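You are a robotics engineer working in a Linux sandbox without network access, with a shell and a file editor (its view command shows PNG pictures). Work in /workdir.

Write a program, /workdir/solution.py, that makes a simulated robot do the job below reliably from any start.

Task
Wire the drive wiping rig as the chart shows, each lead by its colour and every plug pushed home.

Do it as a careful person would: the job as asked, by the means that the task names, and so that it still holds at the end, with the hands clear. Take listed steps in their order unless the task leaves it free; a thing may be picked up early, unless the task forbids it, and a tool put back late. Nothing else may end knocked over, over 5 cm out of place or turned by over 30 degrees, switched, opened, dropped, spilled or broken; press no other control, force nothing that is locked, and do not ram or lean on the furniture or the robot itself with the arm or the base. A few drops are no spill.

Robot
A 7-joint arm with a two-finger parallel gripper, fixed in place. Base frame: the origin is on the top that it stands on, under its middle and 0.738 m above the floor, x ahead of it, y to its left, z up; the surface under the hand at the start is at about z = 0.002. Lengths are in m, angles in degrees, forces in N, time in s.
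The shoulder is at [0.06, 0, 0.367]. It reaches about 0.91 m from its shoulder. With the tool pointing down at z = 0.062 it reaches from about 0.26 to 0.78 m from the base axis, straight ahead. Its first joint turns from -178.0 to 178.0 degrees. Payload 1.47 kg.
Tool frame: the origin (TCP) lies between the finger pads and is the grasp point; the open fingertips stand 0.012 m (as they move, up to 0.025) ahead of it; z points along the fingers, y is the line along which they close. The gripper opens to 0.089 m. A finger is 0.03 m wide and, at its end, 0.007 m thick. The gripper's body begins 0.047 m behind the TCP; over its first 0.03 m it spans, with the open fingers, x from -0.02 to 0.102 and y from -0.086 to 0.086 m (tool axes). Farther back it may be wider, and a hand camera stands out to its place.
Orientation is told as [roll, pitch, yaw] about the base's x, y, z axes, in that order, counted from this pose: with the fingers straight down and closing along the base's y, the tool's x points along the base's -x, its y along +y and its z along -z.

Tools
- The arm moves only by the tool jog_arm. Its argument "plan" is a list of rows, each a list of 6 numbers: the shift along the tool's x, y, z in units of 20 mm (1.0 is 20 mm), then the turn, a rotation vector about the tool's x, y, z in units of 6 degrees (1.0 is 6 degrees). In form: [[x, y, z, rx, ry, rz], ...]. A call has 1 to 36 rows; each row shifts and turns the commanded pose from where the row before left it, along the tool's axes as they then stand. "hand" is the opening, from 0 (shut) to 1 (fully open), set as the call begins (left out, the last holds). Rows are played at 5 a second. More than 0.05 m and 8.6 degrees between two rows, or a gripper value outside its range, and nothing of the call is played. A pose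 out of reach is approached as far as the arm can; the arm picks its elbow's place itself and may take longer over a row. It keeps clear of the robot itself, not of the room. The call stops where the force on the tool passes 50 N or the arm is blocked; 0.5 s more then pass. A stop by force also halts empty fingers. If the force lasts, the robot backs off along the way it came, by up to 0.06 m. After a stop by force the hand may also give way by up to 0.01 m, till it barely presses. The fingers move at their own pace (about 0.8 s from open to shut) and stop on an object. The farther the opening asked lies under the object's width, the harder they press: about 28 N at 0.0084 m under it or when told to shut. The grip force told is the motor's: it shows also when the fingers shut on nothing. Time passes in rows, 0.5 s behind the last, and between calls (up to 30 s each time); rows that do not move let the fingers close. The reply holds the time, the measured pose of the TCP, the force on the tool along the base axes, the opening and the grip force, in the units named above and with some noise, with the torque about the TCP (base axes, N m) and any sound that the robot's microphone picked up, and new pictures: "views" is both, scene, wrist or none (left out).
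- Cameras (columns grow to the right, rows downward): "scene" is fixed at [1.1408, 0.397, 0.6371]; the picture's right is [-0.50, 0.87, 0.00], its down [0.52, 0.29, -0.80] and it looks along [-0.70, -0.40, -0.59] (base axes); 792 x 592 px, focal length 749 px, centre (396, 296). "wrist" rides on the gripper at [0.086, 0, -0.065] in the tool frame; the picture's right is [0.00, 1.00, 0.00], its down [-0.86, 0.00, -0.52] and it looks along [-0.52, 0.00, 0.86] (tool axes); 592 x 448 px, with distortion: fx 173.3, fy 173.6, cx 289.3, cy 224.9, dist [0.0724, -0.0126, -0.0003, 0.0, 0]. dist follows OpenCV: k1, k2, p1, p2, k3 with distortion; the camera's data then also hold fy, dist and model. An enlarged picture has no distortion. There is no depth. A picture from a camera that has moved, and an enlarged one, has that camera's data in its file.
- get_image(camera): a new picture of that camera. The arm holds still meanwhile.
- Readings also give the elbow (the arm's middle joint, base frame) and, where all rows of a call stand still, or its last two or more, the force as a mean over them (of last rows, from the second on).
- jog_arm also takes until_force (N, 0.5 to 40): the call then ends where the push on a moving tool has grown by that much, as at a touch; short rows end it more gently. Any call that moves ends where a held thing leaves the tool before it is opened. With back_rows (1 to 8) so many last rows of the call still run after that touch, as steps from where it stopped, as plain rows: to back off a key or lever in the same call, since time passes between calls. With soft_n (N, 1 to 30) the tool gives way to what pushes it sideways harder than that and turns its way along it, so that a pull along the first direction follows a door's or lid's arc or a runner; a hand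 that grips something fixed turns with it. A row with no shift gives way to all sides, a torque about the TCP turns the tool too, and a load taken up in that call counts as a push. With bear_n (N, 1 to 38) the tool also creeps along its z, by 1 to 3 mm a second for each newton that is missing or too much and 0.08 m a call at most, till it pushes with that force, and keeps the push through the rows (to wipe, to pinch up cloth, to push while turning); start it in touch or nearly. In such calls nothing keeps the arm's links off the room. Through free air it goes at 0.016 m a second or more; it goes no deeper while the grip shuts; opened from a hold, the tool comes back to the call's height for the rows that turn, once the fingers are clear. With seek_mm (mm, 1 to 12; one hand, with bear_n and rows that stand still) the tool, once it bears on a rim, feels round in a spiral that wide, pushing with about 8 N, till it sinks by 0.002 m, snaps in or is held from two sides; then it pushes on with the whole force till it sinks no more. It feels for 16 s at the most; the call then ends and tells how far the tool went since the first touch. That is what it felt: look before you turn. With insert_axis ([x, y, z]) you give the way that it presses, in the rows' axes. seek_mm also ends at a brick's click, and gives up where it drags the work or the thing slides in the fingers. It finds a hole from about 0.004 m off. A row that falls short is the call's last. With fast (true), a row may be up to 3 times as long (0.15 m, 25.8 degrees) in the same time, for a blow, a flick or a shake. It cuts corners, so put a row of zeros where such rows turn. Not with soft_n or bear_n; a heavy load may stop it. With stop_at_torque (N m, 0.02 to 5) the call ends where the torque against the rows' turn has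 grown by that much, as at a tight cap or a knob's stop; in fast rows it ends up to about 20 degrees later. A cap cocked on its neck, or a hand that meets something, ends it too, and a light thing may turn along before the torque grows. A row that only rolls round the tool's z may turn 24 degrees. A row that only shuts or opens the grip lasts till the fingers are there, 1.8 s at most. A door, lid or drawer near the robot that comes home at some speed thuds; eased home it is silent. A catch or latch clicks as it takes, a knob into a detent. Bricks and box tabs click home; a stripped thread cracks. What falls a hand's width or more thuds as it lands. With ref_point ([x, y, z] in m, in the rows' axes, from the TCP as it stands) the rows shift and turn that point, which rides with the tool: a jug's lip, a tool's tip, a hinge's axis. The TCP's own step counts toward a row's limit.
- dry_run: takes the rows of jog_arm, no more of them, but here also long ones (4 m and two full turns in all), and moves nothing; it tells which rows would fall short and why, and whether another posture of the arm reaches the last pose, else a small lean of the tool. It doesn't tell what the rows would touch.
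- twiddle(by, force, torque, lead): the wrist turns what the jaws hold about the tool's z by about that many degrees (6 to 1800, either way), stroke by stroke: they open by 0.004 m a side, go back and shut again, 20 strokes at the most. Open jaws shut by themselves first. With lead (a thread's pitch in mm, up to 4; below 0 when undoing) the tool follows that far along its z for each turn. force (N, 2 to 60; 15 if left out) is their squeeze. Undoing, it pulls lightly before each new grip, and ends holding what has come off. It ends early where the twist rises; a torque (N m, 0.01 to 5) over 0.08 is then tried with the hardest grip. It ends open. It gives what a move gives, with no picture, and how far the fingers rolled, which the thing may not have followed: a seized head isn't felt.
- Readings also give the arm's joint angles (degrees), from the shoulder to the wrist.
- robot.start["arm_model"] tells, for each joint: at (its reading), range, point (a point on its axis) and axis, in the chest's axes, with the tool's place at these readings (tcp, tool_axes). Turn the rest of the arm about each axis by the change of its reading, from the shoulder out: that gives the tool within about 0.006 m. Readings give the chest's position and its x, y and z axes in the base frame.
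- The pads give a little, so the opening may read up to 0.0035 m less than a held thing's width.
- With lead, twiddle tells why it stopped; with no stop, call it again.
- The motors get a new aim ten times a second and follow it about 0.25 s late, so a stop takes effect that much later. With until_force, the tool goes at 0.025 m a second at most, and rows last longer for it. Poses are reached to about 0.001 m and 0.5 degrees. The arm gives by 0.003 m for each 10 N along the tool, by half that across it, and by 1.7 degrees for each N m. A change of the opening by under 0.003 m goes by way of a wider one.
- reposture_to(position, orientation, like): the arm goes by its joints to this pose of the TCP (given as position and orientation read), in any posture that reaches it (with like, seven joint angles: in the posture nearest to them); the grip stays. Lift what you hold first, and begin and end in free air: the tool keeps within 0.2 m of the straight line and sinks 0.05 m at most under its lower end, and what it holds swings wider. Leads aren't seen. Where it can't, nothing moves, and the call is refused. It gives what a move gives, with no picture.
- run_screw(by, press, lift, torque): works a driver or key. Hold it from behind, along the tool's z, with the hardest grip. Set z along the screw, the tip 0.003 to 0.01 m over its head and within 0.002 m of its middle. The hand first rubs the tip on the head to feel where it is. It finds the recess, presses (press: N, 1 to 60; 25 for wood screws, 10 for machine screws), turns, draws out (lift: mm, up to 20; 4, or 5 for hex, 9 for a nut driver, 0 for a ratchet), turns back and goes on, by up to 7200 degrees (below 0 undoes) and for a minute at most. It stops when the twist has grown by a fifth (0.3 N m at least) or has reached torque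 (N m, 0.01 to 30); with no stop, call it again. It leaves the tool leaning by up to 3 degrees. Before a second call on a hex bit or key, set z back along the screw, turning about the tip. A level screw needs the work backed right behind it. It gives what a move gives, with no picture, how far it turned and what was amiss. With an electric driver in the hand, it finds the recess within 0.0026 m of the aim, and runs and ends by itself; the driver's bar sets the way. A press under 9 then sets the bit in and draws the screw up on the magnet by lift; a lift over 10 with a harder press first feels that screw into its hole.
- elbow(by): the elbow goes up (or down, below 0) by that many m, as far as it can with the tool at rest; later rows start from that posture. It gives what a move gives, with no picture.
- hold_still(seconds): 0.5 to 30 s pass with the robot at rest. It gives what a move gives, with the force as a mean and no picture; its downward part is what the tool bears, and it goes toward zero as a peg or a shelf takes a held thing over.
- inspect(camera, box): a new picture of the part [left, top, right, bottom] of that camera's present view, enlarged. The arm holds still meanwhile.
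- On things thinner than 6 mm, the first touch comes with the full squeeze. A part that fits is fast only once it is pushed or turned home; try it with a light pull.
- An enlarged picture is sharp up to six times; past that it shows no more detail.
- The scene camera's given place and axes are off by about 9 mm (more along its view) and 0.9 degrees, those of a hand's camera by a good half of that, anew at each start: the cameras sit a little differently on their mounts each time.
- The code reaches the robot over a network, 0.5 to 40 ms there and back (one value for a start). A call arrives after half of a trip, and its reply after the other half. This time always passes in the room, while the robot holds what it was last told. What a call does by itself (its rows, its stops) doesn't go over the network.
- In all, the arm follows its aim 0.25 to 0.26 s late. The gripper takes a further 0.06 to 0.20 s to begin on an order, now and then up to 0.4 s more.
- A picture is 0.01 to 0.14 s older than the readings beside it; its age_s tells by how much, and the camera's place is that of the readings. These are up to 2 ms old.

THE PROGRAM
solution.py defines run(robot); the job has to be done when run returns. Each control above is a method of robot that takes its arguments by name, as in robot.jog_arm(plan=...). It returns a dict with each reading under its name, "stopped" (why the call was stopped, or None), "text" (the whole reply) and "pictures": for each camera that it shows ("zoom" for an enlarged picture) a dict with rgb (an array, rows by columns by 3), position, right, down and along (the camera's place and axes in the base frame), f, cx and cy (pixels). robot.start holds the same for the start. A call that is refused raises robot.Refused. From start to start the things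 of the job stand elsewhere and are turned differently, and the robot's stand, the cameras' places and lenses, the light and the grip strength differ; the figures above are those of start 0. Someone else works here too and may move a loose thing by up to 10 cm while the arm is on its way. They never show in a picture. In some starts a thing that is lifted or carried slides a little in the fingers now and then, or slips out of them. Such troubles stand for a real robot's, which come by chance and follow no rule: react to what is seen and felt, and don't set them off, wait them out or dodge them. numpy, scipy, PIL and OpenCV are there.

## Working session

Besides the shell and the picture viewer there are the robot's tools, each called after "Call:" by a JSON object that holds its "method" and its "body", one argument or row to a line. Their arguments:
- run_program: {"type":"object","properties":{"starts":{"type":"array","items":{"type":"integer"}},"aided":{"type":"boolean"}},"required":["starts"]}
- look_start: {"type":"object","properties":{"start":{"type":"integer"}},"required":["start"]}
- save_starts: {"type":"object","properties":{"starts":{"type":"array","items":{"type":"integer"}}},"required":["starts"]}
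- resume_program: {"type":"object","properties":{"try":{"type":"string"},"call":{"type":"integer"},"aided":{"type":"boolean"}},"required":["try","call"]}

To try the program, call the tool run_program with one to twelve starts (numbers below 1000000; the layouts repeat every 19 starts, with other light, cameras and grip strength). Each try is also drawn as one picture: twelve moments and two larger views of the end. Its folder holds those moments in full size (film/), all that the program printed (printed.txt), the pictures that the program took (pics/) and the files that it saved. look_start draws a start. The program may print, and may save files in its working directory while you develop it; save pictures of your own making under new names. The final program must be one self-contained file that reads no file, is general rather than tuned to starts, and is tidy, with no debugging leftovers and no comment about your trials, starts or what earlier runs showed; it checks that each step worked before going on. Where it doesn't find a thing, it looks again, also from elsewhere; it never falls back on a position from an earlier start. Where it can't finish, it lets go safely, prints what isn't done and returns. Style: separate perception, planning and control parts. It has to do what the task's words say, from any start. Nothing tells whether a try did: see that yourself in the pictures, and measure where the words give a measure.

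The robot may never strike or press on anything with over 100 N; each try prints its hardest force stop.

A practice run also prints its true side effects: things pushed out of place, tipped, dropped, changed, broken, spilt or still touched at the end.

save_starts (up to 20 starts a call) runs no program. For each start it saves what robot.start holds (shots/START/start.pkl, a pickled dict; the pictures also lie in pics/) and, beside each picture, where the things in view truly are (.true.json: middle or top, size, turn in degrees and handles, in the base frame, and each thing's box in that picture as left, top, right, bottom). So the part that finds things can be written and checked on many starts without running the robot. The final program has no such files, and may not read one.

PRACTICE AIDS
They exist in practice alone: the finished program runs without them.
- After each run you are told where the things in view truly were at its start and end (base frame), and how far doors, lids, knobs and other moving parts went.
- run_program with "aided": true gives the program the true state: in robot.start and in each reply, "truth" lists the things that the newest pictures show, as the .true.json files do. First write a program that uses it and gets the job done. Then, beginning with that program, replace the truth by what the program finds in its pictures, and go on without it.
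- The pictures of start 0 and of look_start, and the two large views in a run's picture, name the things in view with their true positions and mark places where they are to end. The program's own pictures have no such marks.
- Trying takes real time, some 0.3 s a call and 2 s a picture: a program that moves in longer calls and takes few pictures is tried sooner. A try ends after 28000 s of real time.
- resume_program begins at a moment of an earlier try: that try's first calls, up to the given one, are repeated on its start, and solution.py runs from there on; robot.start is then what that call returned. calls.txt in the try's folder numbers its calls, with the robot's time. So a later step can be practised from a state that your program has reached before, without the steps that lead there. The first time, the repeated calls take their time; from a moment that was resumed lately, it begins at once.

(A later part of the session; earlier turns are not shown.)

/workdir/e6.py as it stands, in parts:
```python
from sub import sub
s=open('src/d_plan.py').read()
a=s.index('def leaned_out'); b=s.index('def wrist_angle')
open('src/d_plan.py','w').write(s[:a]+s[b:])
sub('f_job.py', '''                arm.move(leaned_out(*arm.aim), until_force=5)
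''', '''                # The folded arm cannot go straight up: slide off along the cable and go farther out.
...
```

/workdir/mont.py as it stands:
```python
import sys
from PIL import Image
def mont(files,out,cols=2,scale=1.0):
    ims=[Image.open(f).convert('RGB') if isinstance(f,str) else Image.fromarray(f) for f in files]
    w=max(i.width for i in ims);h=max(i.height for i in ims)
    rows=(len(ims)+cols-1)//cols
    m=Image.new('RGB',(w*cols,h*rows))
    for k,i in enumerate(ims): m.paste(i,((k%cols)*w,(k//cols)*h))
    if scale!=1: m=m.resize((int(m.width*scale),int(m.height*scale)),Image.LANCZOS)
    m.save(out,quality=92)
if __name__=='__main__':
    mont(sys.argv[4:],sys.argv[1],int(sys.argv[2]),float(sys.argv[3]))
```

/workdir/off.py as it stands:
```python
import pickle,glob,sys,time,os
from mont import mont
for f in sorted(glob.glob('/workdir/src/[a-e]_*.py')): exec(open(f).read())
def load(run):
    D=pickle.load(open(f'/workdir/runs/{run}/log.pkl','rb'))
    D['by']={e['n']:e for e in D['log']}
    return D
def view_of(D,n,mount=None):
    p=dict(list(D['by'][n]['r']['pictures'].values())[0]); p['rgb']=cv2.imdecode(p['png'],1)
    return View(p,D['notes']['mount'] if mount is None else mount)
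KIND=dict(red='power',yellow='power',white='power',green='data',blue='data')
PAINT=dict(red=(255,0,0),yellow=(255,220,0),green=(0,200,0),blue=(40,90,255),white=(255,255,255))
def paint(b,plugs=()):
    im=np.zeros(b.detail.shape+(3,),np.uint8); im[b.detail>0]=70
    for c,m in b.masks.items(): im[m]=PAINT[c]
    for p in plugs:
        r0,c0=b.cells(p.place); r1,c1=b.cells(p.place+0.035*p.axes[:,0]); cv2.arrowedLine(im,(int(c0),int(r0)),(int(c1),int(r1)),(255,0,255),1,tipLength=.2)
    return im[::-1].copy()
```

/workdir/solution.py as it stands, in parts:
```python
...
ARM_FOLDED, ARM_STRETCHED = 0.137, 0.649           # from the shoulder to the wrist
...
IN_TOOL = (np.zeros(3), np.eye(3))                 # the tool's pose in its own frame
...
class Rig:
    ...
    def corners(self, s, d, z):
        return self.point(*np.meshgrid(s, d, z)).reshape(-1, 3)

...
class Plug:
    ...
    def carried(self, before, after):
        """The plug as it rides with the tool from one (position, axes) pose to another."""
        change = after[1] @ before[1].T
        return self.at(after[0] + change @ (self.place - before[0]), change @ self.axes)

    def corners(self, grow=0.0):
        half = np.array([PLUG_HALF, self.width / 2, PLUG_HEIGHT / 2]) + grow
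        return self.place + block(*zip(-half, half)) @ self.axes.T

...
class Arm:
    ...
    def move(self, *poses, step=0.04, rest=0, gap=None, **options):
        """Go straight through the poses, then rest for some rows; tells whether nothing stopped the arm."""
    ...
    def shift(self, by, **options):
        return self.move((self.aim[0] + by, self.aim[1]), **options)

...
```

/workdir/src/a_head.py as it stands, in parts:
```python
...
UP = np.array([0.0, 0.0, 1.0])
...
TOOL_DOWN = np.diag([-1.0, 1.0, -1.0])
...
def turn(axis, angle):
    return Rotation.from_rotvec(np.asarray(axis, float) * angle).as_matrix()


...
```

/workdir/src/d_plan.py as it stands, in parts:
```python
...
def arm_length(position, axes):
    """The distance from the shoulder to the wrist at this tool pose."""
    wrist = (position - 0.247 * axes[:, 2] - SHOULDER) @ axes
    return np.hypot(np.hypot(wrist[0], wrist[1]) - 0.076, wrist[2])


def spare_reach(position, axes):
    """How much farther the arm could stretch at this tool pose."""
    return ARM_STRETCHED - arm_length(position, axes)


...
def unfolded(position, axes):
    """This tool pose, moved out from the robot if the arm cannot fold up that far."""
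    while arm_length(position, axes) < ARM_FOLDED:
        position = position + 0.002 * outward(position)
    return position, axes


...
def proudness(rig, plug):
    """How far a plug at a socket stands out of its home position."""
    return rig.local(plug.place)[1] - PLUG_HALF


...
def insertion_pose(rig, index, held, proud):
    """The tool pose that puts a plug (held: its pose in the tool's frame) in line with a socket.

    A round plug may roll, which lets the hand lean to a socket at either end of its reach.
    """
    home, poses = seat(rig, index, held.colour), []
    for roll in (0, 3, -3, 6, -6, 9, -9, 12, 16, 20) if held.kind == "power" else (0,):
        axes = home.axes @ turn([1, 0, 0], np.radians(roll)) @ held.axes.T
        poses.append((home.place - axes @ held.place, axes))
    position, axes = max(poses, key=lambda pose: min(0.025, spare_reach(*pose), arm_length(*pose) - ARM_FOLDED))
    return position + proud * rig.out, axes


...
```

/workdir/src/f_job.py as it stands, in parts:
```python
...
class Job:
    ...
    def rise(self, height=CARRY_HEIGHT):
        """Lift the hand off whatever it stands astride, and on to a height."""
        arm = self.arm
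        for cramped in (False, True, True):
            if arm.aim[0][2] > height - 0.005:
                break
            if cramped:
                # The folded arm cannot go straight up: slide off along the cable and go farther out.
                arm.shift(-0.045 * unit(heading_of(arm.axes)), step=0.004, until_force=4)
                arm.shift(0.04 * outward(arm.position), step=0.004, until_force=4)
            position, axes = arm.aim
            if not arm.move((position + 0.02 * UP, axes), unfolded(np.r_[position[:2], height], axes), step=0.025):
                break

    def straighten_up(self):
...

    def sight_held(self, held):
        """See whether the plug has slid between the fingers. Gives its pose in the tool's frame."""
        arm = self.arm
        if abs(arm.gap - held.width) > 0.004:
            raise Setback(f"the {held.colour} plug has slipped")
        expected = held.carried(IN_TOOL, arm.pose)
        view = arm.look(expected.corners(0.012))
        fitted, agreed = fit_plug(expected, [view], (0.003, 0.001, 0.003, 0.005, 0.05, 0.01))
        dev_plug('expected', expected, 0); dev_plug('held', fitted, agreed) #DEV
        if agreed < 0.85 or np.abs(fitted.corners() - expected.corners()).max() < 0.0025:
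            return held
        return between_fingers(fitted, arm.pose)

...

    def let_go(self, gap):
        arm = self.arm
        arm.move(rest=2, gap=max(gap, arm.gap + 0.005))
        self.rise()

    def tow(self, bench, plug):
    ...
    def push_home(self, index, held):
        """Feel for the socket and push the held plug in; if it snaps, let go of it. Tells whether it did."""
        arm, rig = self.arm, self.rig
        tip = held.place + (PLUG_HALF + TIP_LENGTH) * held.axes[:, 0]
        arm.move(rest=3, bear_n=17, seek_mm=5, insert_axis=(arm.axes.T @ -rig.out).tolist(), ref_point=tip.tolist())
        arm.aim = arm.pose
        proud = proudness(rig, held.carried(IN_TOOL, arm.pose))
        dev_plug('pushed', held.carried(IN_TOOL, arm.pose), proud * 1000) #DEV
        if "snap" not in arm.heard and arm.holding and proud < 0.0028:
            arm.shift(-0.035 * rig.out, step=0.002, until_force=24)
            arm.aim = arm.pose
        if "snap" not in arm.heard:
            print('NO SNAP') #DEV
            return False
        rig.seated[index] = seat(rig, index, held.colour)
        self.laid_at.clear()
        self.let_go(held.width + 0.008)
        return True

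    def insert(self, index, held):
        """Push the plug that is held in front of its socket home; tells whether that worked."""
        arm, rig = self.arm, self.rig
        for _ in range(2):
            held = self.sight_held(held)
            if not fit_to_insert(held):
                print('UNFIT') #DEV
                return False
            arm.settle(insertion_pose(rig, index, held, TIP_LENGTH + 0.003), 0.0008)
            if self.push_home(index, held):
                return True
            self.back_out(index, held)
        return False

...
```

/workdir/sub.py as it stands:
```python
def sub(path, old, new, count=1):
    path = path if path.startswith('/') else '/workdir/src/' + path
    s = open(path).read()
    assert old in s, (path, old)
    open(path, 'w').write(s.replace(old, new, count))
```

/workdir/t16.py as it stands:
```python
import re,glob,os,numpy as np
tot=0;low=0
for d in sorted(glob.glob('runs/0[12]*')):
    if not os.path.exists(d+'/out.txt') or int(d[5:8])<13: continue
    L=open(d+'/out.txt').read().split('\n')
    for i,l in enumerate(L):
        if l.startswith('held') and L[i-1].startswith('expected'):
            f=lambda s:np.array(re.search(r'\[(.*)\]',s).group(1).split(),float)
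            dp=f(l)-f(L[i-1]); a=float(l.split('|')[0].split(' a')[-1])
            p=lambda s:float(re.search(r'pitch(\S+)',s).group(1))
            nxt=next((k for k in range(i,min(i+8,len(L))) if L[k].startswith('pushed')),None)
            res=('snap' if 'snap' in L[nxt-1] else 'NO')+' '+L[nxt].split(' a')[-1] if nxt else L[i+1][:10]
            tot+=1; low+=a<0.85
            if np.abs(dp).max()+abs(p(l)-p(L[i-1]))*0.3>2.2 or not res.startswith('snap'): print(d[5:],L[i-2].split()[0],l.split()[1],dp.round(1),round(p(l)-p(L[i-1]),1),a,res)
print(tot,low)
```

```bash
cd /workdir && sed -i 's/\\\[(\.\*)\\\]/\\[(.*?)\\]/' t16.py && python3 t16.py
```

```text
015_start60 #279 white [ 0.4 -3.3 -2.1] -0.9 0.58 snap -1.18
015_start62 #315 green [0.6 2.4 0.7] 5.0 0.92 snap -0.92
015_start63 #269 blue [-0.6 -1.7 -2. ] 1.8 0.97 snap -1.45
015_start63 #306 blue [-0.1 -1.5  3.3] 1.5 0.52 snap -0.23
015_start64 #146 white [-2.2  1.2 -0.1] 0.2 0.57 snap -0.24
015_start64 #182 blue [1.5 1.8 1. ] 3.2 0.87 NO 2.37
015_start64 #222 blue [ 0.  -0.3  2.9] 3.0 0.49 snap -0.50
015_start64 #261 yellow [3.4 3.5 1.4] 4.0 0.65 NO 0.67
015_start64 #267 yellow [3.4 3.7 1.4] 4.3 0.7 NO 0.16
015_start67 #143 green [ 0.4 -2.2 -0.7] 0.6 0.95 snap 0.54
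015_start67 #251 blue [0.2 2.6 4.1] 3.8 0.69 snap -0.07
018_start190320 #20 blue [-0.3  2.6 -2.3] 6.3 0.9 snap -0.05
019_start190320 #18 blue [-0.5  1.8  3. ] 4.2 0.75 snap -0.66
022_start380000 #71 white [-0.2 -3.1 -1. ] -2.9 0.67 snap -0.08
022_start380000 #161 green [ 0.3 -2.3 -1. ] 2.3 0.97 snap -1.93
022_start380000 #237 blue [0.5 1.5 2.6] 4.7 0.72 snap 0.14
022_start380020 #121 blue [-1.5 -2.3 -2.3] 3.0 0.93 snap -2.17
022_start380020 #154 green [-0.7 -1.7 -1.8] 3.1 0.95 snap -1.84
022_start380020 #215 white [-0.1 -2.  -0.9] -1.5 0.6 snap 0.35
022_start380040 #146 blue [0.4 2.2 4.1] 3.8 0.71 snap 0.17
022_start380060 #68 green [-0.4 -1.7 -1.7] 2.5 0.99 snap 0.20
022_start380080 #169 green [-0.2 -1.6 -1.2] 2.2 0.99 snap -0.12
022_start380080 #187 white [-0.3  0.   0. ] 0.8 0.8 NO 1.92
022_start380120 #189 green [-0.5 -2.  -1.2] 2.2 0.7 snap 0.07
022_start380140 #133 blue [0.5 0.9 1.7] 2.8 0.89 snap -0.60
022_start380140 #152 blue [-1.9 -2.1  2.2] 1.3 0.48 snap 0.11
022_start380140 #191 yellow [0.7 0.9 0.8] 1.0 0.67 NO 3.05
022_start380140 #197 yellow [1.9 2.  0.5] 2.5 0.69 NO 2.73
022_start380160 #111 green [ 0.  -2.1 -1.5] 2.4 0.93 snap -0.14
022_start380160 #232 green [ 0.3 -2.3 -1.9] 2.5 0.98 snap -1.46
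022_start380360 #31 green [-0.2 -1.5 -1.8] 0.8 0.75 UNFIT
026_start570098 #70 green [-0.1 -1.6 -1.6] 2.5 0.92 snap -0.28
026_start570098 #103 green [-0.2 -1.9 -1.8] 3.1 0.94 snap -1.99
026_start570098 #168 blue [-0.1  0.7  2.8] 1.0 0.17 snap -0.67
026_start570160 #69 green [ 0.2 -1.9 -0.8] 2.5 0.97 snap 0.04
026_start570160 #169 blue [ 0.3 -4.2  0.8] 1.6 0.95 snap 0.04
026_start570179 #107 white [-1.  -0.4  0. ] 1.3 0.76 NO -4.23
026_start570179 #114 white [-0.7  7.  -1.1] 2.4 0.81 NO -4.24
026_start570179 #279 blue [-0.6  2.3 -2. ] 1.7 0.82 NO 3.42
026_start570179 #285 blue [-0.7  2.6 -2.1] 1.6 0.68 NO 2.92
026_start570200 #31 red [-0.5 -2.  -2. ] 2.5 0.99 snap -1.11
026_start570200 #50 red [-0.6 -1.2 -1.6] 3.7 0.97 snap -1.17
026_start570200 #126 yellow [-0.5 -2.2 -1.3] 2.2 0.95 snap -1.75
026_start570200 #144 yellow [-0.7 -2.  -1.9] 2.7 0.98 snap -1.68
026_start570200 #195 green [-0.2 -0.3 -1.2] 3.4 0.92 snap 0.04
026_start570240 #163 white [ 0.7 -2.2 -0.9] -2.0 0.62 snap -0.79
026_start570240 #184 white [ 0.6 -2.7 -1.1] -2.9 0.61 snap -0.48
026_start570280 #51 red [ 0.1 -1.4 -0.7] 3.1 0.99 snap 0.13
363 76
```

```bash
cd /workdir && cat > t17.py <<'E'
from off import *
import re
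for d in sorted(glob.glob('runs/02[26]_*')):
    run=os.path.basename(d)
    D=load(run); out=[]
    for e in D['log']:
        if 'seek_mm' in e['kw']:
            r=e['r']; ax=Rotation.from_euler("xyz", r["orientation"], degrees=True).as_matrix() @ TOOL_DOWN
            L=arm_length(np.array(r['position']),ax)
            if L<0.26: out.append(f"L{L:.3f} J5 {r['joint angles'][4]:.0f} J6 {r['joint angles'][5]:.0f} o{r['orientation'][0]:.0f},{r['orientation'][1]:.0f} g{r['finger_gap']*1000:.0f}")
    print(run,int(run.split('start')[1])%19,' | '.join(out))
for roll in (0,-3,-6,-9,-12,-16,-20):
    ax=turn(UP,-np.pi/2)@turn([1,0,0],np.radians(roll))@TOOL_DOWN
    print(roll,arm_length(np.array([0.257,-0.043,0.038])-0.0195*ax[:,2],ax))
E
python3 t17.py
```

```text
022_start380000 0 L0.191 J5 -128 J6 -17 o-0,-6 g15 | L0.239 J5 38 J6 9 o-0,1 g18
022_start380020 1 L0.207 J5 26 J6 3 o-0,0 g18 | L0.172 J5 -84 J6 23 o0,4 g15
022_start380040 2 L0.182 J5 -70 J6 8 o0,-14 g15 | L0.227 J5 31 J6 7 o-0,0 g18
022_start380060 3 L0.181 J5 -2 J6 -1 o0,1 g18 | L0.247 J5 21 J6 7 o-0,0 g15 | L0.142 J5 -49 J6 -5 o0,1 g15 | L0.142 J5 29 J6 -4 o-0,1 g15
022_start380080 4 L0.257 J5 14 J6 9 o-0,1 g18 | L0.220 J5 -16 J6 5 o-0,0 g15
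022_start380100 5 L0.201 J5 26 J6 4 o-0,1 g15 | L0.239 J5 20 J6 7 o-0,0 g18
022_start380120 6 L0.183 J5 -74 J6 15 o-0,-13 g15 | L0.228 J5 -12 J6 5 o-0,0 g18
022_start380140 7 L0.219 J5 -43 J6 3 o-0,-6 g15
022_start380160 8 L0.246 J5 -10 J6 7 o0,1 g15 | L0.137 J5 -90 J6 15 o-0,-13 g15 | L0.182 J5 -27 J6 -1 o-0,1 g18
022_start380320 16 L0.239 J5 1 J6 6 o-0,0 g18 | L0.199 J5 1 J6 1 o-0,0 g15
022_start380340 17 L0.248 J5 21 J6 8 o-0,1 g15
022_start380360 18 L0.239 J5 -4 J6 6 o-0,1 g18 | L0.200 J5 -27 J6 3 o-0,1 g15
026_start570060 3 L0.182 J5 10 J6 -1 o-0,0 g18 | L0.247 J5 10 J6 6 o0,1 g15 | L0.164 J5 -9 J6 5 o-6,0 g15
026_start570079 3 L0.181 J5 -2 J6 -1 o0,1 g18 | L0.246 J5 16 J6 6 o0,0 g15 | L0.167 J5 16 J6 6 o-6,1 g15 | L0.165 J5 -18 J6 6 o-6,2 g15
026_start570098 3 L0.181 J5 -18 J6 -1 o0,1 g18 | L0.247 J5 10 J6 6 o-0,1 g15 | L0.164 J5 2 J6 6 o-6,1 g15
026_start570160 8 L0.246 J5 -22 J6 8 o-0,0 g15 | L0.173 J5 -56 J6 20 o-9,-13 g15 | L0.182 J5 -39 J6 1 o-0,1 g18
026_start570179 8 L0.246 J5 -16 J6 8 o-0,0 g15 | L0.165 J5 14 J6 6 o-6,1 g15 | L0.165 J5 16 J6 6 o-6,1 g15 | L0.175 J5 -127 J6 -29 o-9,1 g15 | L0.182 J5 16 J6 0 o-0,1 g18 | L0.180 J5 14 J6 0 o-0,1 g18 | L0.180 J5 55 J6 3 o0,1 g18
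026_start570180 9 L0.221 J5 16 J6 4 o-0,1 g15 | L0.257 J5 2 J6 8 o-0,0 g18
026_start570200 10 L0.182 J5 -68 J6 5 o0,-6 g15 | L0.228 J5 -1 J6 4 o-0,0 g18
026_start570220 11 L0.232 J5 24 J6 6 o-0,1 g15
026_start570240 12 L0.249 J5 -5 J6 7 o-0,1 g15
026_start570260 13 L0.231 J5 4 J6 5 o-0,1 g15
026_start570280 14 L0.185 J5 -84 J6 14 o0,-13 g15 | L0.238 J5 5 J6 5 o0,0 g18
026_start570300 15 L0.239 J5 38 J6 10 o-0,1 g16
0 0.14032544287400384
-3 0.151345330841263
-6 0.1632921336839217
-9 0.17595397978585658
-12 0.18916039154833092
-16 0.20738499143669736
-20 0.2260894647902165
```

```bash
cd /workdir && cp -r src src_b && cat > ed.py <<'E'
from sub import sub
sub('d_plan.py','''    for roll in (0, 3, -3, 6, -6, 9, -9, 12, 16, 20) if held.kind == "power" else (0,):''',
'''    for roll in (0, 3, -3, 6, -6, 9, -9, 12, -12, 16, 20) if held.kind == "power" else (0,):''')
sub('d_plan.py','''min(0.025, spare_reach(*pose), arm_length(*pose) - ARM_FOLDED))''',
'''min(0.025, spare_reach(*pose), arm_length(*pose) - ARM_FOLDED - 0.018))''')
sub('f_job.py','''            position, axes = arm.aim
            if not arm.move((position + 0.02 * UP, axes), unfolded(np.r_[position[:2], height], axes), step=0.025):
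''','''            position, axes = arm.aim
            free = position + 0.02 * (UP - axes[2, 1] * axes[:, 1])
            if not arm.move((free, axes), unfolded(np.r_[free[:2], height], axes), step=0.025):
''')
sub('f_job.py','''    def sight_held(self, held):
        """See whether the plug has slid between the fingers. Gives its pose in the tool's frame."""''',
'''    def sight_held(self, held, least_agreed):
        """See whether the plug has slid between the fingers. Gives its pose in the tool's frame."""''')
sub('f_job.py','''        if agreed < 0.85 or np.abs(fitted.corners()''','''        if agreed < least_agreed or np.abs(fitted.corners()''')
sub('f_job.py','''    def let_go(self, gap):
        arm = self.arm
        arm.move(rest=2, gap=max(gap, arm.gap + 0.005))
        self.rise()
''','''    def let_go(self, gap, back=0.0):
        """Open the fingers, draw them back from the sockets' face by so much, and lift them off."""
        arm = self.arm
        arm.move(rest=2, gap=max(gap, arm.gap + 0.005))
        if back:
            arm.shift(back * self.rig.out)
        self.rise()
''')
sub('f_job.py','''        if "snap" not in arm.heard and arm.holding and proud < 0.0028:
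            arm.shift(-0.035 * rig.out, step=0.002, until_force=24)
            arm.aim = arm.pose
''','''        if "snap" not in arm.heard and arm.holding and abs(proud) < 0.0035:
            arm.shift(-0.035 * rig.out, step=0.002, until_force=24)
            arm.aim = arm.pose
''')
sub('f_job.py','''        self.let_go(held.width + 0.008)
''','''        fingers_slid = proudness(rig, held.carried(IN_TOOL, arm.pose)) < -0.0025
        self.let_go(held.width + 0.008, back=0.004 * fingers_slid)
''')
sub('f_job.py','''        """Push the plug that is held in front of its socket home; tells whether that worked."""
        arm, rig = self.arm, self.rig
        for _ in range(2):
            held = self.sight_held(held)
''','''        """Push the plug that is held in front of its socket home; tells whether that worked.

        A push that fails hints that the plug has slid, so a poorer sighting of that is then believed.
        """
        arm, rig = self.arm, self.rig
        for least_agreed in (0.85, 0.6):
            held = self.sight_held(held, least_agreed)
''')
E
python3 ed.py && ./build.sh && python3 -m py_compile solution.py && awk 'length>120 && !/#DEV/' src/[a-f]_*.py; python3 -c "
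print([s%19 for s in (760060,760079,760098,760117,760160,760179,760198,760217,760020,760039,760140,760000)])"
```

```text
[3, 3, 3, 3, 8, 8, 8, 8, 1, 1, 7, 0]
```

Call:
{"method": "run_program", "body": {
  "starts": [760060,760079,760098,760117,760160,760179,760198,760217,760020,760039,760140,760000]
}}

```text
start 760060: the program ran to its end; ended at 421 s after 257 calls; force stops 0; side effects: none; picture: runs/027_start760060/film.png
truly, at the start (base frame, m): green data lead middle [0.783, 0.113, 0.005]; green lead plug middle [0.831, -0.011, 0.01], turned -176.0 degrees; green lead plug middle [0.755, -0.016, 0.01], turned -176.0 degrees; yellow power lead middle [0.665, 0.144, 0.005]; yellow lead plug middle [0.668, 0.011, 0.01], turned 165.0 degrees; yellow lead plug middle [0.595, 0.031, 0.01], turned 165.0 degrees; red power lead middle [0.451, 0.165, 0.005]; red lead plug middle [0.546, 0.072, 0.01], turned -151.0 degrees; red lead plug middle [0.48, 0.035, 0.01], turned -151.0 degrees; blue data lead middle [0.324, 0.109, 0.005]; blue lead plug middle [0.352, -0.021, 0.01], turned 176.0 degrees; blue lead plug middle [0.276, -0.016, 0.01], turned 174.0 degrees; white power lead middle [0.274, 0.183, 0.006]; white lead plug middle [0.265, 0.052, 0.01], turned 156.0 degrees; white lead plug middle [0.193, 0.076, 0.01], turned 160.0 degrees; wiring chart middle [0.467, -0.325, 0.135], turned 178.0 degrees
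truly, at the end (base frame, m): green data lead middle [0.604, 0.073, 0.019]; green lead plug middle [0.653, -0.051, 0.038], turned -180.0 degrees; green lead plug middle [0.583, -0.051, 0.038], turned -180.0 degrees; yellow power lead middle [0.554, 0.053, 0.023]; yellow lead plug middle [0.697, -0.052, 0.038], turned -180.0 degrees; yellow lead plug middle [0.409, -0.052, 0.038], turned -180.0 degrees; red power lead middle [0.486, 0.073, 0.017]; red lead plug middle [0.507, -0.052, 0.038], turned -180.0 degrees; red lead plug middle [0.447, -0.052, 0.038], turned -179.0 degrees; blue data lead middle [0.423, 0.062, 0.02]; blue lead plug middle [0.545, -0.051, 0.038], turned -179.0 degrees; blue lead plug middle [0.301, -0.051, 0.037], turned 179.0 degrees; white power lead middle [0.319, 0.074, 0.019]; white lead plug middle [0.371, -0.052, 0.038], turned -180.0 degrees; white lead plug middle [0.257, -0.052, 0.038], turned -180.0 degrees

start 760079: the program ran to its end; ended at 420 s after 252 calls; force stops 0; side effects: none; picture: runs/027_start760079/film.png
truly, at the start (base frame, m): green data lead middle [0.783, 0.113, 0.005]; green lead plug middle [0.831, -0.011, 0.01], turned -176.0 degrees; green lead plug middle [0.755, -0.016, 0.01], turned -176.0 degrees; yellow power lead middle [0.665, 0.144, 0.005]; yellow lead plug middle [0.668, 0.011, 0.01], turned 165.0 degrees; yellow lead plug middle [0.595, 0.031, 0.01], turned 165.0 degrees; red power lead middle [0.451, 0.165, 0.005]; red lead plug middle [0.546, 0.072, 0.01], turned -151.0 degrees; red lead plug middle [0.48, 0.035, 0.01], turned -151.0 degrees; blue data lead middle [0.324, 0.109, 0.005]; blue lead plug middle [0.352, -0.021, 0.01], turned 176.0 degrees;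 blue lead plug middle [0.276, -0.016, 0.01], turned 174.0 degrees; white power lead middle [0.274, 0.183, 0.006]; white lead plug middle [0.265, 0.052, 0.01], turned 156.0 degrees; white lead plug middle [0.193, 0.076, 0.01], turned 160.0 degrees
truly, at the end (base frame, m): green data lead middle [0.604, 0.073, 0.019]; green lead plug middle [0.653, -0.051, 0.038], turned -179.0 degrees; green lead plug middle [0.583, -0.051, 0.038], turned -180.0 degrees; yellow power lead middle [0.554, 0.053, 0.023]; yellow lead plug middle [0.697, -0.052, 0.038], turned -180.0 degrees; yellow lead plug middle [0.409, -0.052, 0.038], turned -180.0 degrees; red power lead middle [0.487, 0.073, 0.017]; red lead plug middle [0.507, -0.052, 0.038], turned -180.0 degrees; red lead plug middle [0.447, -0.052, 0.038], turned -180.0 degrees; blue data lead middle [0.422, 0.062, 0.02]; blue lead plug middle [0.545, -0.051, 0.038], turned -179.0 degrees; blue lead plug middle [0.301, -0.051, 0.038], turned 180.0 degrees; white power lead middle [0.319, 0.074, 0.019]; white lead plug middle [0.371, -0.052, 0.038], turned -180.0 degrees; white lead plug middle [0.257, -0.052, 0.038], turned -180.0 degrees

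start 760098: the program ran to its end; ended at 437 s after 252 calls; force stops 0; side effects: none; picture: runs/027_start760098/film.png
truly, at the start (base frame, m): green data lead middle [0.783, 0.113, 0.005]; green lead plug middle [0.831, -0.011, 0.01], turned -176.0 degrees; green lead plug middle [0.755, -0.016, 0.01], turned -176.0 degrees; yellow power lead middle [0.665, 0.144, 0.005]; yellow lead plug middle [0.668, 0.011, 0.01], turned 165.0 degrees; yellow lead plug middle [0.595, 0.031, 0.01], turned 165.0 degrees; red power lead middle [0.451, 0.165, 0.005]; red lead plug middle [0.546, 0.072, 0.01], turned -151.0 degrees; red lead plug middle [0.48, 0.035, 0.01], turned -151.0 degrees; blue data lead middle [0.324, 0.109, 0.005]; blue lead plug middle [0.352, -0.021, 0.01], turned 176.0 degrees; blue lead plug middle [0.276, -0.016, 0.01], turned 174.0 degrees; white power lead middle [0.274, 0.183, 0.006]; white lead plug middle [0.265, 0.052, 0.01], turned 156.0 degrees; white lead plug middle [0.193, 0.076, 0.01], turned 160.0 degrees; wiring chart middle [0.467, -0.325, 0.135], turned 178.0 degrees
truly, at the end (base frame, m): green data lead middle [0.604, 0.073, 0.019]; green lead plug middle [0.653, -0.051, 0.038], turned -179.0 degrees; green lead plug middle [0.583, -0.051, 0.038], turned -180.0 degrees; yellow power lead middle [0.554, 0.053, 0.023]; yellow lead plug middle [0.697, -0.052, 0.038], turned -179.0 degrees; yellow lead plug middle [0.409, -0.052, 0.038], turned -180.0 degrees; red power lead middle [0.487, 0.073, 0.017]; red lead plug middle [0.507, -0.052, 0.038], turned 180.0 degrees; red lead plug middle [0.447, -0.052, 0.038], turned -180.0 degrees; blue data lead middle [0.422, 0.062, 0.02]; blue lead plug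 middle [0.545, -0.051, 0.038], turned -179.0 degrees; blue lead plug middle [0.301, -0.051, 0.038], turned 180.0 degrees; white power lead middle [0.319, 0.074, 0.02]; white lead plug middle [0.371, -0.052, 0.038], turned -180.0 degrees; white lead plug middle [0.257, -0.051, 0.039], turned -180.0 degrees
truly, parts that move: parts box lid flap turns from 90 (shut) to 0 (open) degrees: 0 at the start, 0 to 0 on the way, 0 at the end

start 760117: the program ran to its end; ended at 437 s after 261 calls; force stops 0; side effects: none; picture: runs/027_start760117/film.png
truly, at the start (base frame, m): green data lead middle [0.783, 0.113, 0.005]; green lead plug middle [0.831, -0.011, 0.01], turned -176.0 degrees; green lead plug middle [0.755, -0.016, 0.01], turned -176.0 degrees; yellow power lead middle [0.665, 0.144, 0.005]; yellow lead plug middle [0.668, 0.011, 0.01], turned 165.0 degrees; yellow lead plug middle [0.595, 0.031, 0.01], turned 165.0 degrees; red power lead middle [0.451, 0.165, 0.005]; red lead plug middle [0.546, 0.072, 0.01], turned -151.0 degrees; red lead plug middle [0.48, 0.035, 0.01], turned -151.0 degrees; blue data lead middle [0.324, 0.109, 0.005]; blue lead plug middle [0.352, -0.021, 0.01], turned 176.0 degrees; blue lead plug middle [0.276, -0.016, 0.01], turned 174.0 degrees; white power lead middle [0.274, 0.183, 0.006]; white lead plug middle [0.265, 0.052, 0.01], turned 156.0 degrees; white lead plug middle [0.193, 0.076, 0.01], turned 160.0 degrees; wiring chart middle [0.467, -0.325, 0.135], turned 178.0 degrees
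truly, at the end (base frame, m): green data lead middle [0.603, 0.073, 0.018]; green lead plug middle [0.653, -0.051, 0.038], turned -179.0 degrees; green lead plug middle [0.583, -0.051, 0.038], turned -180.0 degrees; yellow power lead middle [0.554, 0.053, 0.023]; yellow lead plug middle [0.697, -0.052, 0.038], turned -180.0 degrees; yellow lead plug middle [0.409, -0.052, 0.038], turned -180.0 degrees; red power lead middle [0.486, 0.073, 0.017]; red lead plug middle [0.507, -0.052, 0.038], turned -180.0 degrees; red lead plug middle [0.447, -0.052, 0.038], turned -180.0 degrees; blue data lead middle [0.422, 0.062, 0.02]; blue lead plug middle [0.545, -0.051, 0.038], turned -179.0 degrees; blue lead plug middle [0.301, -0.051, 0.038], turned 179.0 degrees; white power lead middle [0.319, 0.074, 0.019]; white lead plug middle [0.371, -0.052, 0.038], turned -180.0 degrees; white lead plug middle [0.257, -0.052, 0.038], turned -180.0 degrees; wiring chart middle [0.467, -0.325, 0.135], turned 178.0 degrees

start 760160: the program ran to its end; ended at 431 s after 263 calls; force stops 0; side effects: none; picture: runs/027_start760160/film.png
truly, at the start (base frame, m): green data lead middle [0.752, 0.025, 0.005]; green lead plug middle [0.858, -0.056, 0.009], turned -144.0 degrees; green lead plug middle [0.796, -0.1, 0.01], turned -144.0 degrees; yellow power lead middle [0.643, 0.149, 0.005]; yellow lead plug middle [0.642, 0.016, 0.01], turned 163.0 degrees; yellow lead plug middle [0.57, 0.038, 0.01], turned 163.0 degrees; red power lead middle [0.507, 0.154, 0.005]; red lead plug middle [0.522, 0.022, 0.01], turned 170.0 degrees; red lead plug middle [0.447, 0.035, 0.01], turned 170.0 degrees; blue data lead middle [0.32, 0.165, 0.005]; blue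 lead plug middle [0.372, 0.071, 0.01], turned -143.0 degrees; blue lead plug middle [0.311, 0.026, 0.01], turned -143.0 degrees; white power lead middle [0.253, 0.233, 0.002]; white lead plug middle [0.263, 0.101, 0.01], turned 168.0 degrees; white lead plug middle [0.189, 0.116, 0.01], turned 168.0 degrees; wiring chart middle [0.441, -0.317, 0.135], turned 177.0 degrees
truly, at the end (base frame, m): green data lead middle [0.619, 0.074, 0.019]; green lead plug middle [0.653, -0.051, 0.038], turned 179.0 degrees; green lead plug middle [0.583, -0.051, 0.038], turned 179.0 degrees; yellow power lead middle [0.553, 0.053, 0.024]; yellow lead plug middle [0.697, -0.051, 0.038], turned -179.0 degrees; yellow lead plug middle [0.409, -0.052, 0.038], turned -180.0 degrees; red power lead middle [0.468, 0.073, 0.016]; red lead plug middle [0.507, -0.052, 0.038], turned -180.0 degrees; red lead plug middle [0.447, -0.052, 0.038], turned -180.0 degrees; blue data lead middle [0.436, 0.059, 0.018]; blue lead plug middle [0.545, -0.051, 0.037], turned -179.0 degrees; blue lead plug middle [0.301, -0.051, 0.037], turned 180.0 degrees; white power lead middle [0.317, 0.074, 0.018]; white lead plug middle [0.371, -0.052, 0.038], turned -180.0 degrees; white lead plug middle [0.257, -0.052, 0.038], turned -180.0 degrees; wiring chart middle [0.441, -0.317, 0.135], turned 177.0 degrees
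truly, parts that move: parts box lid flap turns from 90 (shut) to 0 (open) degrees: 0 at the start, 0 to 0 on the way, 0 at the end

start 760179: the program ran to its end; ended at 1862 s after 856 calls; force stops 0; side effects: none; picture: runs/027_start760179/film.png
truly, at the start (base frame, m): green data lead middle [0.752, 0.025, 0.005]; green lead plug middle [0.858, -0.056, 0.009], turned -144.0 degrees; green lead plug middle [0.796, -0.1, 0.01], turned -144.0 degrees; yellow power lead middle [0.643, 0.149, 0.005]; yellow lead plug middle [0.642, 0.016, 0.01], turned 163.0 degrees; yellow lead plug middle [0.57, 0.038, 0.01], turned 163.0 degrees; red power lead middle [0.507, 0.154, 0.005]; red lead plug middle [0.522, 0.022, 0.01], turned 170.0 degrees; red lead plug middle [0.447, 0.035, 0.01], turned 170.0 degrees; blue data lead middle [0.32, 0.165, 0.005]; blue lead plug middle [0.372, 0.071, 0.01], turned -143.0 degrees; blue lead plug middle [0.311, 0.026, 0.01], turned -143.0 degrees; white power lead middle [0.253, 0.233, 0.002]; white lead plug middle [0.263, 0.101, 0.01], turned 168.0 degrees; white lead plug middle [0.189, 0.116, 0.01], turned 168.0 degrees; wiring chart middle [0.441, -0.317, 0.135], turned 177.0 degrees
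truly, at the end (base frame, m): green data lead middle [0.649, 0.108, 0.008]; green lead plug middle [0.676, 0.021, 0.012], turned 180.0 degrees; green lead plug middle [0.735, -0.01, 0.01], turned -134.0 degrees; yellow power lead middle [0.689, 0.13, 0.005]; yellow lead plug middle [0.626, 0.051, 0.01], turned 135.0 degrees; yellow lead plug middle [0.59, 0.023, 0.01], turned 142.0 degrees; red power lead middle [0.525, 0.143, 0.005]; red lead plug middle [0.535, 0.021, 0.01], turned 175.0 degrees; red lead plug middle [0.476, 0.014, 0.01], turned 165.0 degrees; blue data lead middle [0.474, 0.081, 0.019]; blue lead plug middle [0.347, 0.053, 0.01], turned 145.0 degrees; blue lead plug middle [0.582, -0.051, 0.038], turned -177.0 degrees; white power lead middle [0.407, 0.096, 0.011]; white lead plug middle [0.409, -0.052, 0.038], turned 180.0 degrees; white lead plug middle [0.276, 0.037, 0.01], turned 138.0 degrees; wiring chart middle [0.441, -0.317, 0.135], turned 177.0 degrees
truly, parts that move: parts box lid flap turns from 90 (shut) to 0 (open) degrees: 0 at the start, 0 to 0 on the way, 0 at the end

start 760198: the program ran to its end; ended at 427 s after 255 calls; force stops 0; side effects: none; picture: runs/027_start760198/film.png
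truly, at the start (base frame, m): green data lead middle [0.752, 0.025, 0.005]; green lead plug middle [0.858, -0.056, 0.009], turned -144.0 degrees; green lead plug middle [0.796, -0.1, 0.01], turned -144.0 degrees; yellow power lead middle [0.643, 0.149, 0.005]; yellow lead plug middle [0.642, 0.016, 0.01], turned 163.0 degrees; yellow lead plug middle [0.57, 0.038, 0.01], turned 163.0 degrees; red power lead middle [0.507, 0.154, 0.005]; red lead plug middle [0.522, 0.022, 0.01], turned 170.0 degrees; red lead plug middle [0.447, 0.035, 0.01], turned 170.0 degrees; blue data lead middle [0.32, 0.165, 0.005]; blue lead plug middle [0.372, 0.071, 0.01], turned -143.0 degrees; blue lead plug middle [0.311, 0.026, 0.01], turned -143.0 degrees; white power lead middle [0.253, 0.233, 0.002]; white lead plug middle [0.263, 0.101, 0.01], turned 168.0 degrees; white lead plug middle [0.189, 0.116, 0.01], turned 168.0 degrees
truly, at the end (base frame, m): green data lead middle [0.619, 0.074, 0.018]; green lead plug middle [0.653, -0.051, 0.038], turned 180.0 degrees; green lead plug middle [0.583, -0.051, 0.037], turned 180.0 degrees; yellow power lead middle [0.554, 0.053, 0.023]; yellow lead plug middle [0.697, -0.052, 0.038], turned -179.0 degrees; yellow lead plug middle [0.409, -0.052, 0.038], turned -180.0 degrees; red power lead middle [0.468, 0.073, 0.016]; red lead plug middle [0.507, -0.052, 0.038], turned -179.0 degrees; red lead plug middle [0.447, -0.052, 0.038], turned -180.0 degrees; blue data lead middle [0.437, 0.059, 0.019]; blue lead plug middle [0.545, -0.051, 0.038], turned -179.0 degrees; blue lead plug middle [0.301, -0.051, 0.037], turned 180.0 degrees; white power lead middle [0.316, 0.074, 0.019]; white lead plug middle [0.371, -0.052, 0.038],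 turned -180.0 degrees; white lead plug middle [0.257, -0.052, 0.038], turned -180.0 degrees; wiring chart middle [0.441, -0.317, 0.135], turned 177.0 degrees
truly, parts that move: parts box lid flap turns from 90 (shut) to 0 (open) degrees: 0 at the start, 0 to 0 on the way, 0 at the end

start 760217: the program ran to its end; ended at 439 s after 274 calls; force stops 0; side effects: none; picture: runs/027_start760217/film.png
truly, at the start (base frame, m): green data lead middle [0.752, 0.025, 0.005]; green lead plug middle [0.858, -0.056, 0.009], turned -144.0 degrees; green lead plug middle [0.796, -0.1, 0.01], turned -144.0 degrees; yellow power lead middle [0.643, 0.149, 0.005]; yellow lead plug middle [0.642, 0.016, 0.01], turned 163.0 degrees; yellow lead plug middle [0.57, 0.038, 0.01], turned 163.0 degrees; red power lead middle [0.507, 0.154, 0.005]; red lead plug middle [0.522, 0.022, 0.01], turned 170.0 degrees; red lead plug middle [0.447, 0.035, 0.01], turned 170.0 degrees; blue data lead middle [0.32, 0.165, 0.005]; blue lead plug middle [0.372, 0.071, 0.01], turned -143.0 degrees; blue lead plug middle [0.311, 0.026, 0.01], turned -143.0 degrees; white power lead middle [0.253, 0.233, 0.002]; white lead plug middle [0.263, 0.101, 0.01], turned 168.0 degrees; white lead plug middle [0.189, 0.116, 0.01], turned 168.0 degrees; wiring chart middle [0.441, -0.317, 0.135], turned 177.0 degrees
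truly, at the end (base frame, m): green data lead middle [0.58, 0.055, 0.021]; green lead plug middle [0.653, -0.051, 0.038], turned 179.0 degrees; green lead plug middle [0.583, -0.051, 0.038], turned -180.0 degrees; yellow power lead middle [0.554, 0.053, 0.023]; yellow lead plug middle [0.697, -0.052, 0.038], turned -179.0 degrees; yellow lead plug middle [0.409, -0.052, 0.038], turned 180.0 degrees; red power lead middle [0.468, 0.073, 0.017]; red lead plug middle [0.507, -0.052, 0.038], turned -179.0 degrees; red lead plug middle [0.447, -0.052, 0.038], turned -180.0 degrees; blue data lead middle [0.436, 0.059, 0.019]; blue lead plug middle [0.545, -0.051, 0.037], turned -179.0 degrees; blue lead plug middle [0.301, -0.051, 0.038], turned 180.0 degrees; white power lead middle [0.316, 0.074, 0.019]; white lead plug middle [0.371, -0.052, 0.038], turned -180.0 degrees; white lead plug middle [0.257, -0.052, 0.038], turned -180.0 degrees; wiring chart middle [0.441, -0.317, 0.135], turned 177.0 degrees
truly, parts that move: parts box lid flap turns from 90 (shut) to 0 (open) degrees: 0 at the start, 0 to 0 on the way, 0 at the end

start 760020: the program ran to its end; ended at 412 s after 249 calls; force stops 0; side effects: none; picture: runs/027_start760020/film.png
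truly, at the start (base frame, m): green data lead middle [0.573, -0.549, 0.005]; green lead plug middle [0.525, -0.673, 0.009], turned 142.0 degrees; green lead plug middle [0.464, -0.626, 0.01], turned 142.0 degrees; yellow power lead middle [0.51, -0.323, 0.005]; yellow lead plug middle [0.456, -0.445, 0.01], turned 140.0 degrees; yellow lead plug middle [0.398, -0.396, 0.01], turned 140.0 degrees; red power lead middle [0.461, -0.228, 0.005]; red lead plug middle [0.378, -0.332, 0.01], turned 125.0 degrees; red lead plug middle [0.334, -0.269, 0.01], turned 125.0 degrees; blue data lead middle [0.332, -0.099, 0.007]; blue lead plug middle [0.305, -0.227, 0.01], turned 150.0 degrees; blue lead plug middle [0.239, -0.189, 0.01], turned 150.0 degrees; white power lead middle [0.418, -0.054, -0.002]; white lead plug middle [0.333, -0.156, 0.01], turned 124.0 degrees; white lead plug middle [0.291, -0.093, 0.01], turned 124.0 degrees
truly, at the end (base frame, m): green data lead middle [0.481, -0.377, 0.019]; green lead plug middle [0.426, -0.498, 0.038], turned 135.0 degrees; green lead plug middle [0.376, -0.448, 0.038], turned 136.0 degrees; yellow power lead middle [0.429, -0.353, 0.023]; yellow lead plug middle [0.456, -0.529, 0.038], turned 136.0 degrees; yellow lead plug middle [0.253, -0.326, 0.038], turned 135.0 degrees; red power lead middle [0.383, -0.279, 0.017]; red lead plug middle [0.322, -0.395, 0.038], turned 136.0 degrees; red lead plug middle [0.28, -0.352, 0.038], turned 135.0 degrees; blue data lead middle [0.341, -0.254, 0.022]; blue lead plug middle [0.349, -0.422, 0.038], turned 135.0 degrees; blue lead plug middle [0.177, -0.249, 0.038], turned 135.0 degrees; white power lead middle [0.274, -0.17, 0.019]; white lead plug middle [0.226, -0.299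, 0.038], turned 136.0 degrees; white lead plug middle [0.145, -0.218, 0.038], turned 135.0 degrees; wiring chart middle [0.063, -0.521, 0.135], turned 137.0 degrees
truly, parts that move: parts box lid flap turns from 90 (shut) to 0 (open) degrees: 0 at the start, 0 to 0 on the way, 0 at the end

start 760039: the program ran to its end; ended at 405 s after 234 calls; force stops 0; side effects: none; picture: runs/027_start760039/film.png
truly, at the start (base frame, m): green data lead middle [0.573, -0.549, 0.005]; green lead plug middle [0.525, -0.673, 0.009], turned 142.0 degrees; green lead plug middle [0.464, -0.626, 0.01], turned 142.0 degrees; yellow power lead middle [0.51, -0.323, 0.005]; yellow lead plug middle [0.456, -0.445, 0.01], turned 140.0 degrees; yellow lead plug middle [0.398, -0.396, 0.01], turned 140.0 degrees; red power lead middle [0.461, -0.228, 0.005]; red lead plug middle [0.378, -0.332, 0.01], turned 125.0 degrees; red lead plug middle [0.334, -0.269, 0.01], turned 125.0 degrees; blue data lead middle [0.332, -0.099, 0.007]; blue lead plug middle [0.305, -0.227, 0.01], turned 150.0 degrees; blue lead plug middle [0.239, -0.189, 0.01], turned 150.0 degrees; white power lead middle [0.418, -0.054, -0.002]; white lead plug middle [0.333, -0.156, 0.01], turned 124.0 degrees; white lead plug middle [0.291, -0.093, 0.01], turned 124.0 degrees
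truly, at the end (base frame, m): green data lead middle [0.48, -0.376, 0.019]; green lead plug middle [0.426, -0.498, 0.038], turned 135.0 degrees; green lead plug middle [0.376, -0.448, 0.038], turned 136.0 degrees; yellow power lead middle [0.429, -0.353, 0.023]; yellow lead plug middle [0.456, -0.529, 0.038], turned 136.0 degrees; yellow lead plug middle [0.253, -0.326, 0.038], turned 135.0 degrees; red power lead middle [0.382, -0.278, 0.017]; red lead plug middle [0.322, -0.395, 0.038], turned 136.0 degrees; red lead plug middle [0.28, -0.352, 0.038], turned 136.0 degrees; blue data lead middle [0.341, -0.253, 0.022]; blue lead plug middle [0.349, -0.421, 0.038], turned 136.0 degrees; blue lead plug middle [0.177, -0.249, 0.038], turned 135.0 degrees; white power lead middle [0.274, -0.17, 0.02]; white lead plug middle [0.226, -0.299, 0.038], turned 136.0 degrees; white lead plug middle [0.145, -0.218, 0.038], turned 135.0 degrees; wiring chart middle [0.063, -0.521, 0.135], turned 137.0 degrees
truly, parts that move: parts box lid flap turns from 90 (shut) to 0 (open) degrees: 0 at the start, 0 to 0 on the way, 0 at the end

start 760140: the program ran to its end; ended at 427 s after 257 calls; force stops 0; side effects: none; picture: runs/027_start760140/film.png
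truly, at the start (base frame, m): green data lead middle [0.637, -0.359, 0.0]; green lead plug middle [0.578, -0.489, 0.01], turned 145.0 degrees; green lead plug middle [0.533, -0.421, 0.01], turned 144.0 degrees; yellow power lead middle [0.573, -0.417, 0.005]; yellow lead plug middle [0.462, -0.493, 0.01], turned 107.0 degrees; yellow lead plug middle [0.441, -0.42, 0.01], turned 110.0 degrees; red power lead middle [0.462, -0.372, 0.005]; red lead plug middle [0.405, -0.492, 0.01], turned 138.0 degrees; red lead plug middle [0.348, -0.441, 0.01], turned 138.0 degrees; blue data lead middle [0.449, -0.221, 0.004]; blue lead plug middle [0.393, -0.342, 0.01], turned 139.0 degrees; blue lead plug middle [0.336, -0.292, 0.01], turned 139.0 degrees; white power lead middle [0.338, -0.116, 0.004]; white lead plug middle [0.232, -0.196, 0.01], turned 110.0 degrees; white lead plug middle [0.205, -0.125, 0.01], turned 110.0 degrees; wiring chart middle [0.108, -0.636, 0.135], turned 136.0 degrees
truly, at the end (base frame, m): green data lead middle [0.488, -0.453, 0.019]; green lead plug middle [0.426, -0.569, 0.038], turned 135.0 degrees; green lead plug middle [0.376, -0.519, 0.038], turned 136.0 degrees; yellow power lead middle [0.429, -0.425, 0.024]; yellow lead plug middle [0.456, -0.6, 0.038], turned 136.0 degrees; yellow lead plug middle [0.253, -0.396, 0.039], turned 135.0 degrees; red power lead middle [0.389, -0.356, 0.017]; red lead plug middle [0.322, -0.466, 0.038], turned 135.0 degrees; red lead plug middle [0.28, -0.423, 0.038], turned 135.0 degrees; blue data lead middle [0.345, -0.328, 0.02]; blue lead plug middle [0.349, -0.492, 0.038], turned 136.0 degrees; blue lead plug middle [0.177, -0.32, 0.038], turned 134.0 degrees; white power lead middle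 [0.27, -0.237, 0.018]; white lead plug middle [0.226, -0.369, 0.038], turned 135.0 degrees; white lead plug middle [0.145, -0.289, 0.038], turned 135.0 degrees
truly, parts that move: parts box left lid wing turns from 90 (shut) to 0 (open) degrees: 0 at the start, 0 to 0 on the way, 0 at the end; parts box right lid wing turns from 90 (shut) to 0 (open) degrees: 0 at the start, 0 to 0 on the way, 0 at the end

start 760000: the program ran to its end; ended at 374 s after 223 calls; force stops 0; side effects: none; picture: runs/027_start760000/film.png
truly, at the start (base frame, m): green data lead middle [0.698, 0.131, 0.005]; green lead plug middle [0.798, 0.043, 0.01], turned -148.0 degrees; green lead plug middle [0.733, 0.003, 0.01], turned -148.0 degrees; yellow power lead middle [0.742, 0.07, 0.012]; yellow lead plug middle [0.715, -0.057, 0.01], turned 152.0 degrees; yellow lead plug middle [0.648, -0.022, 0.01], turned 152.0 degrees; red power lead middle [0.564, 0.11, 0.005]; red lead plug middle [0.56, -0.023, 0.01], turned 162.0 degrees; red lead plug middle [0.487, 0.001, 0.01], turned 162.0 degrees; blue data lead middle [0.324, 0.115, 0.005]; blue lead plug middle [0.411, 0.014, 0.01], turned -156.0 degrees; blue lead plug middle [0.341, -0.017, 0.01], turned -156.0 degrees; white power lead middle [0.305, 0.156, 0.005]; white lead plug middle [0.29, 0.024, 0.01], turned 157.0 degrees; white lead plug middle [0.22, 0.054, 0.01], turned 157.0 degrees; wiring chart middle [0.513, -0.372, 0.135], turned -179.0 degrees
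truly, at the end (base frame, m): green data lead middle [0.618, -0.004, 0.029]; green lead plug middle [0.703, -0.101, 0.038], turned -179.0 degrees; green lead plug middle [0.633, -0.101, 0.038], turned -180.0 degrees; yellow power lead middle [0.603, 0.0, 0.023]; yellow lead plug middle [0.747, -0.102, 0.038], turned -179.0 degrees; yellow lead plug middle [0.459, -0.102, 0.038], turned -180.0 degrees; red power lead middle [0.518, 0.023, 0.016]; red lead plug middle [0.557, -0.102, 0.038], turned -180.0 degrees; red lead plug middle [0.497, -0.102, 0.038], turned -180.0 degrees; blue data lead middle [0.471, 0.012, 0.019]; blue lead plug middle [0.595, -0.101, 0.038], turned -179.0 degrees; blue lead plug middle [0.351, -0.101, 0.038], turned 179.0 degrees; white power lead middle [0.364, 0.024, 0.019]; white lead plug middle [0.421, -0.102, 0.038], turned -179.0 degrees; white lead plug middle [0.307, -0.102, 0.038], turned -180.0 degrees; wiring chart middle [0.513, -0.372, 0.135], turned -179.0 degrees
```

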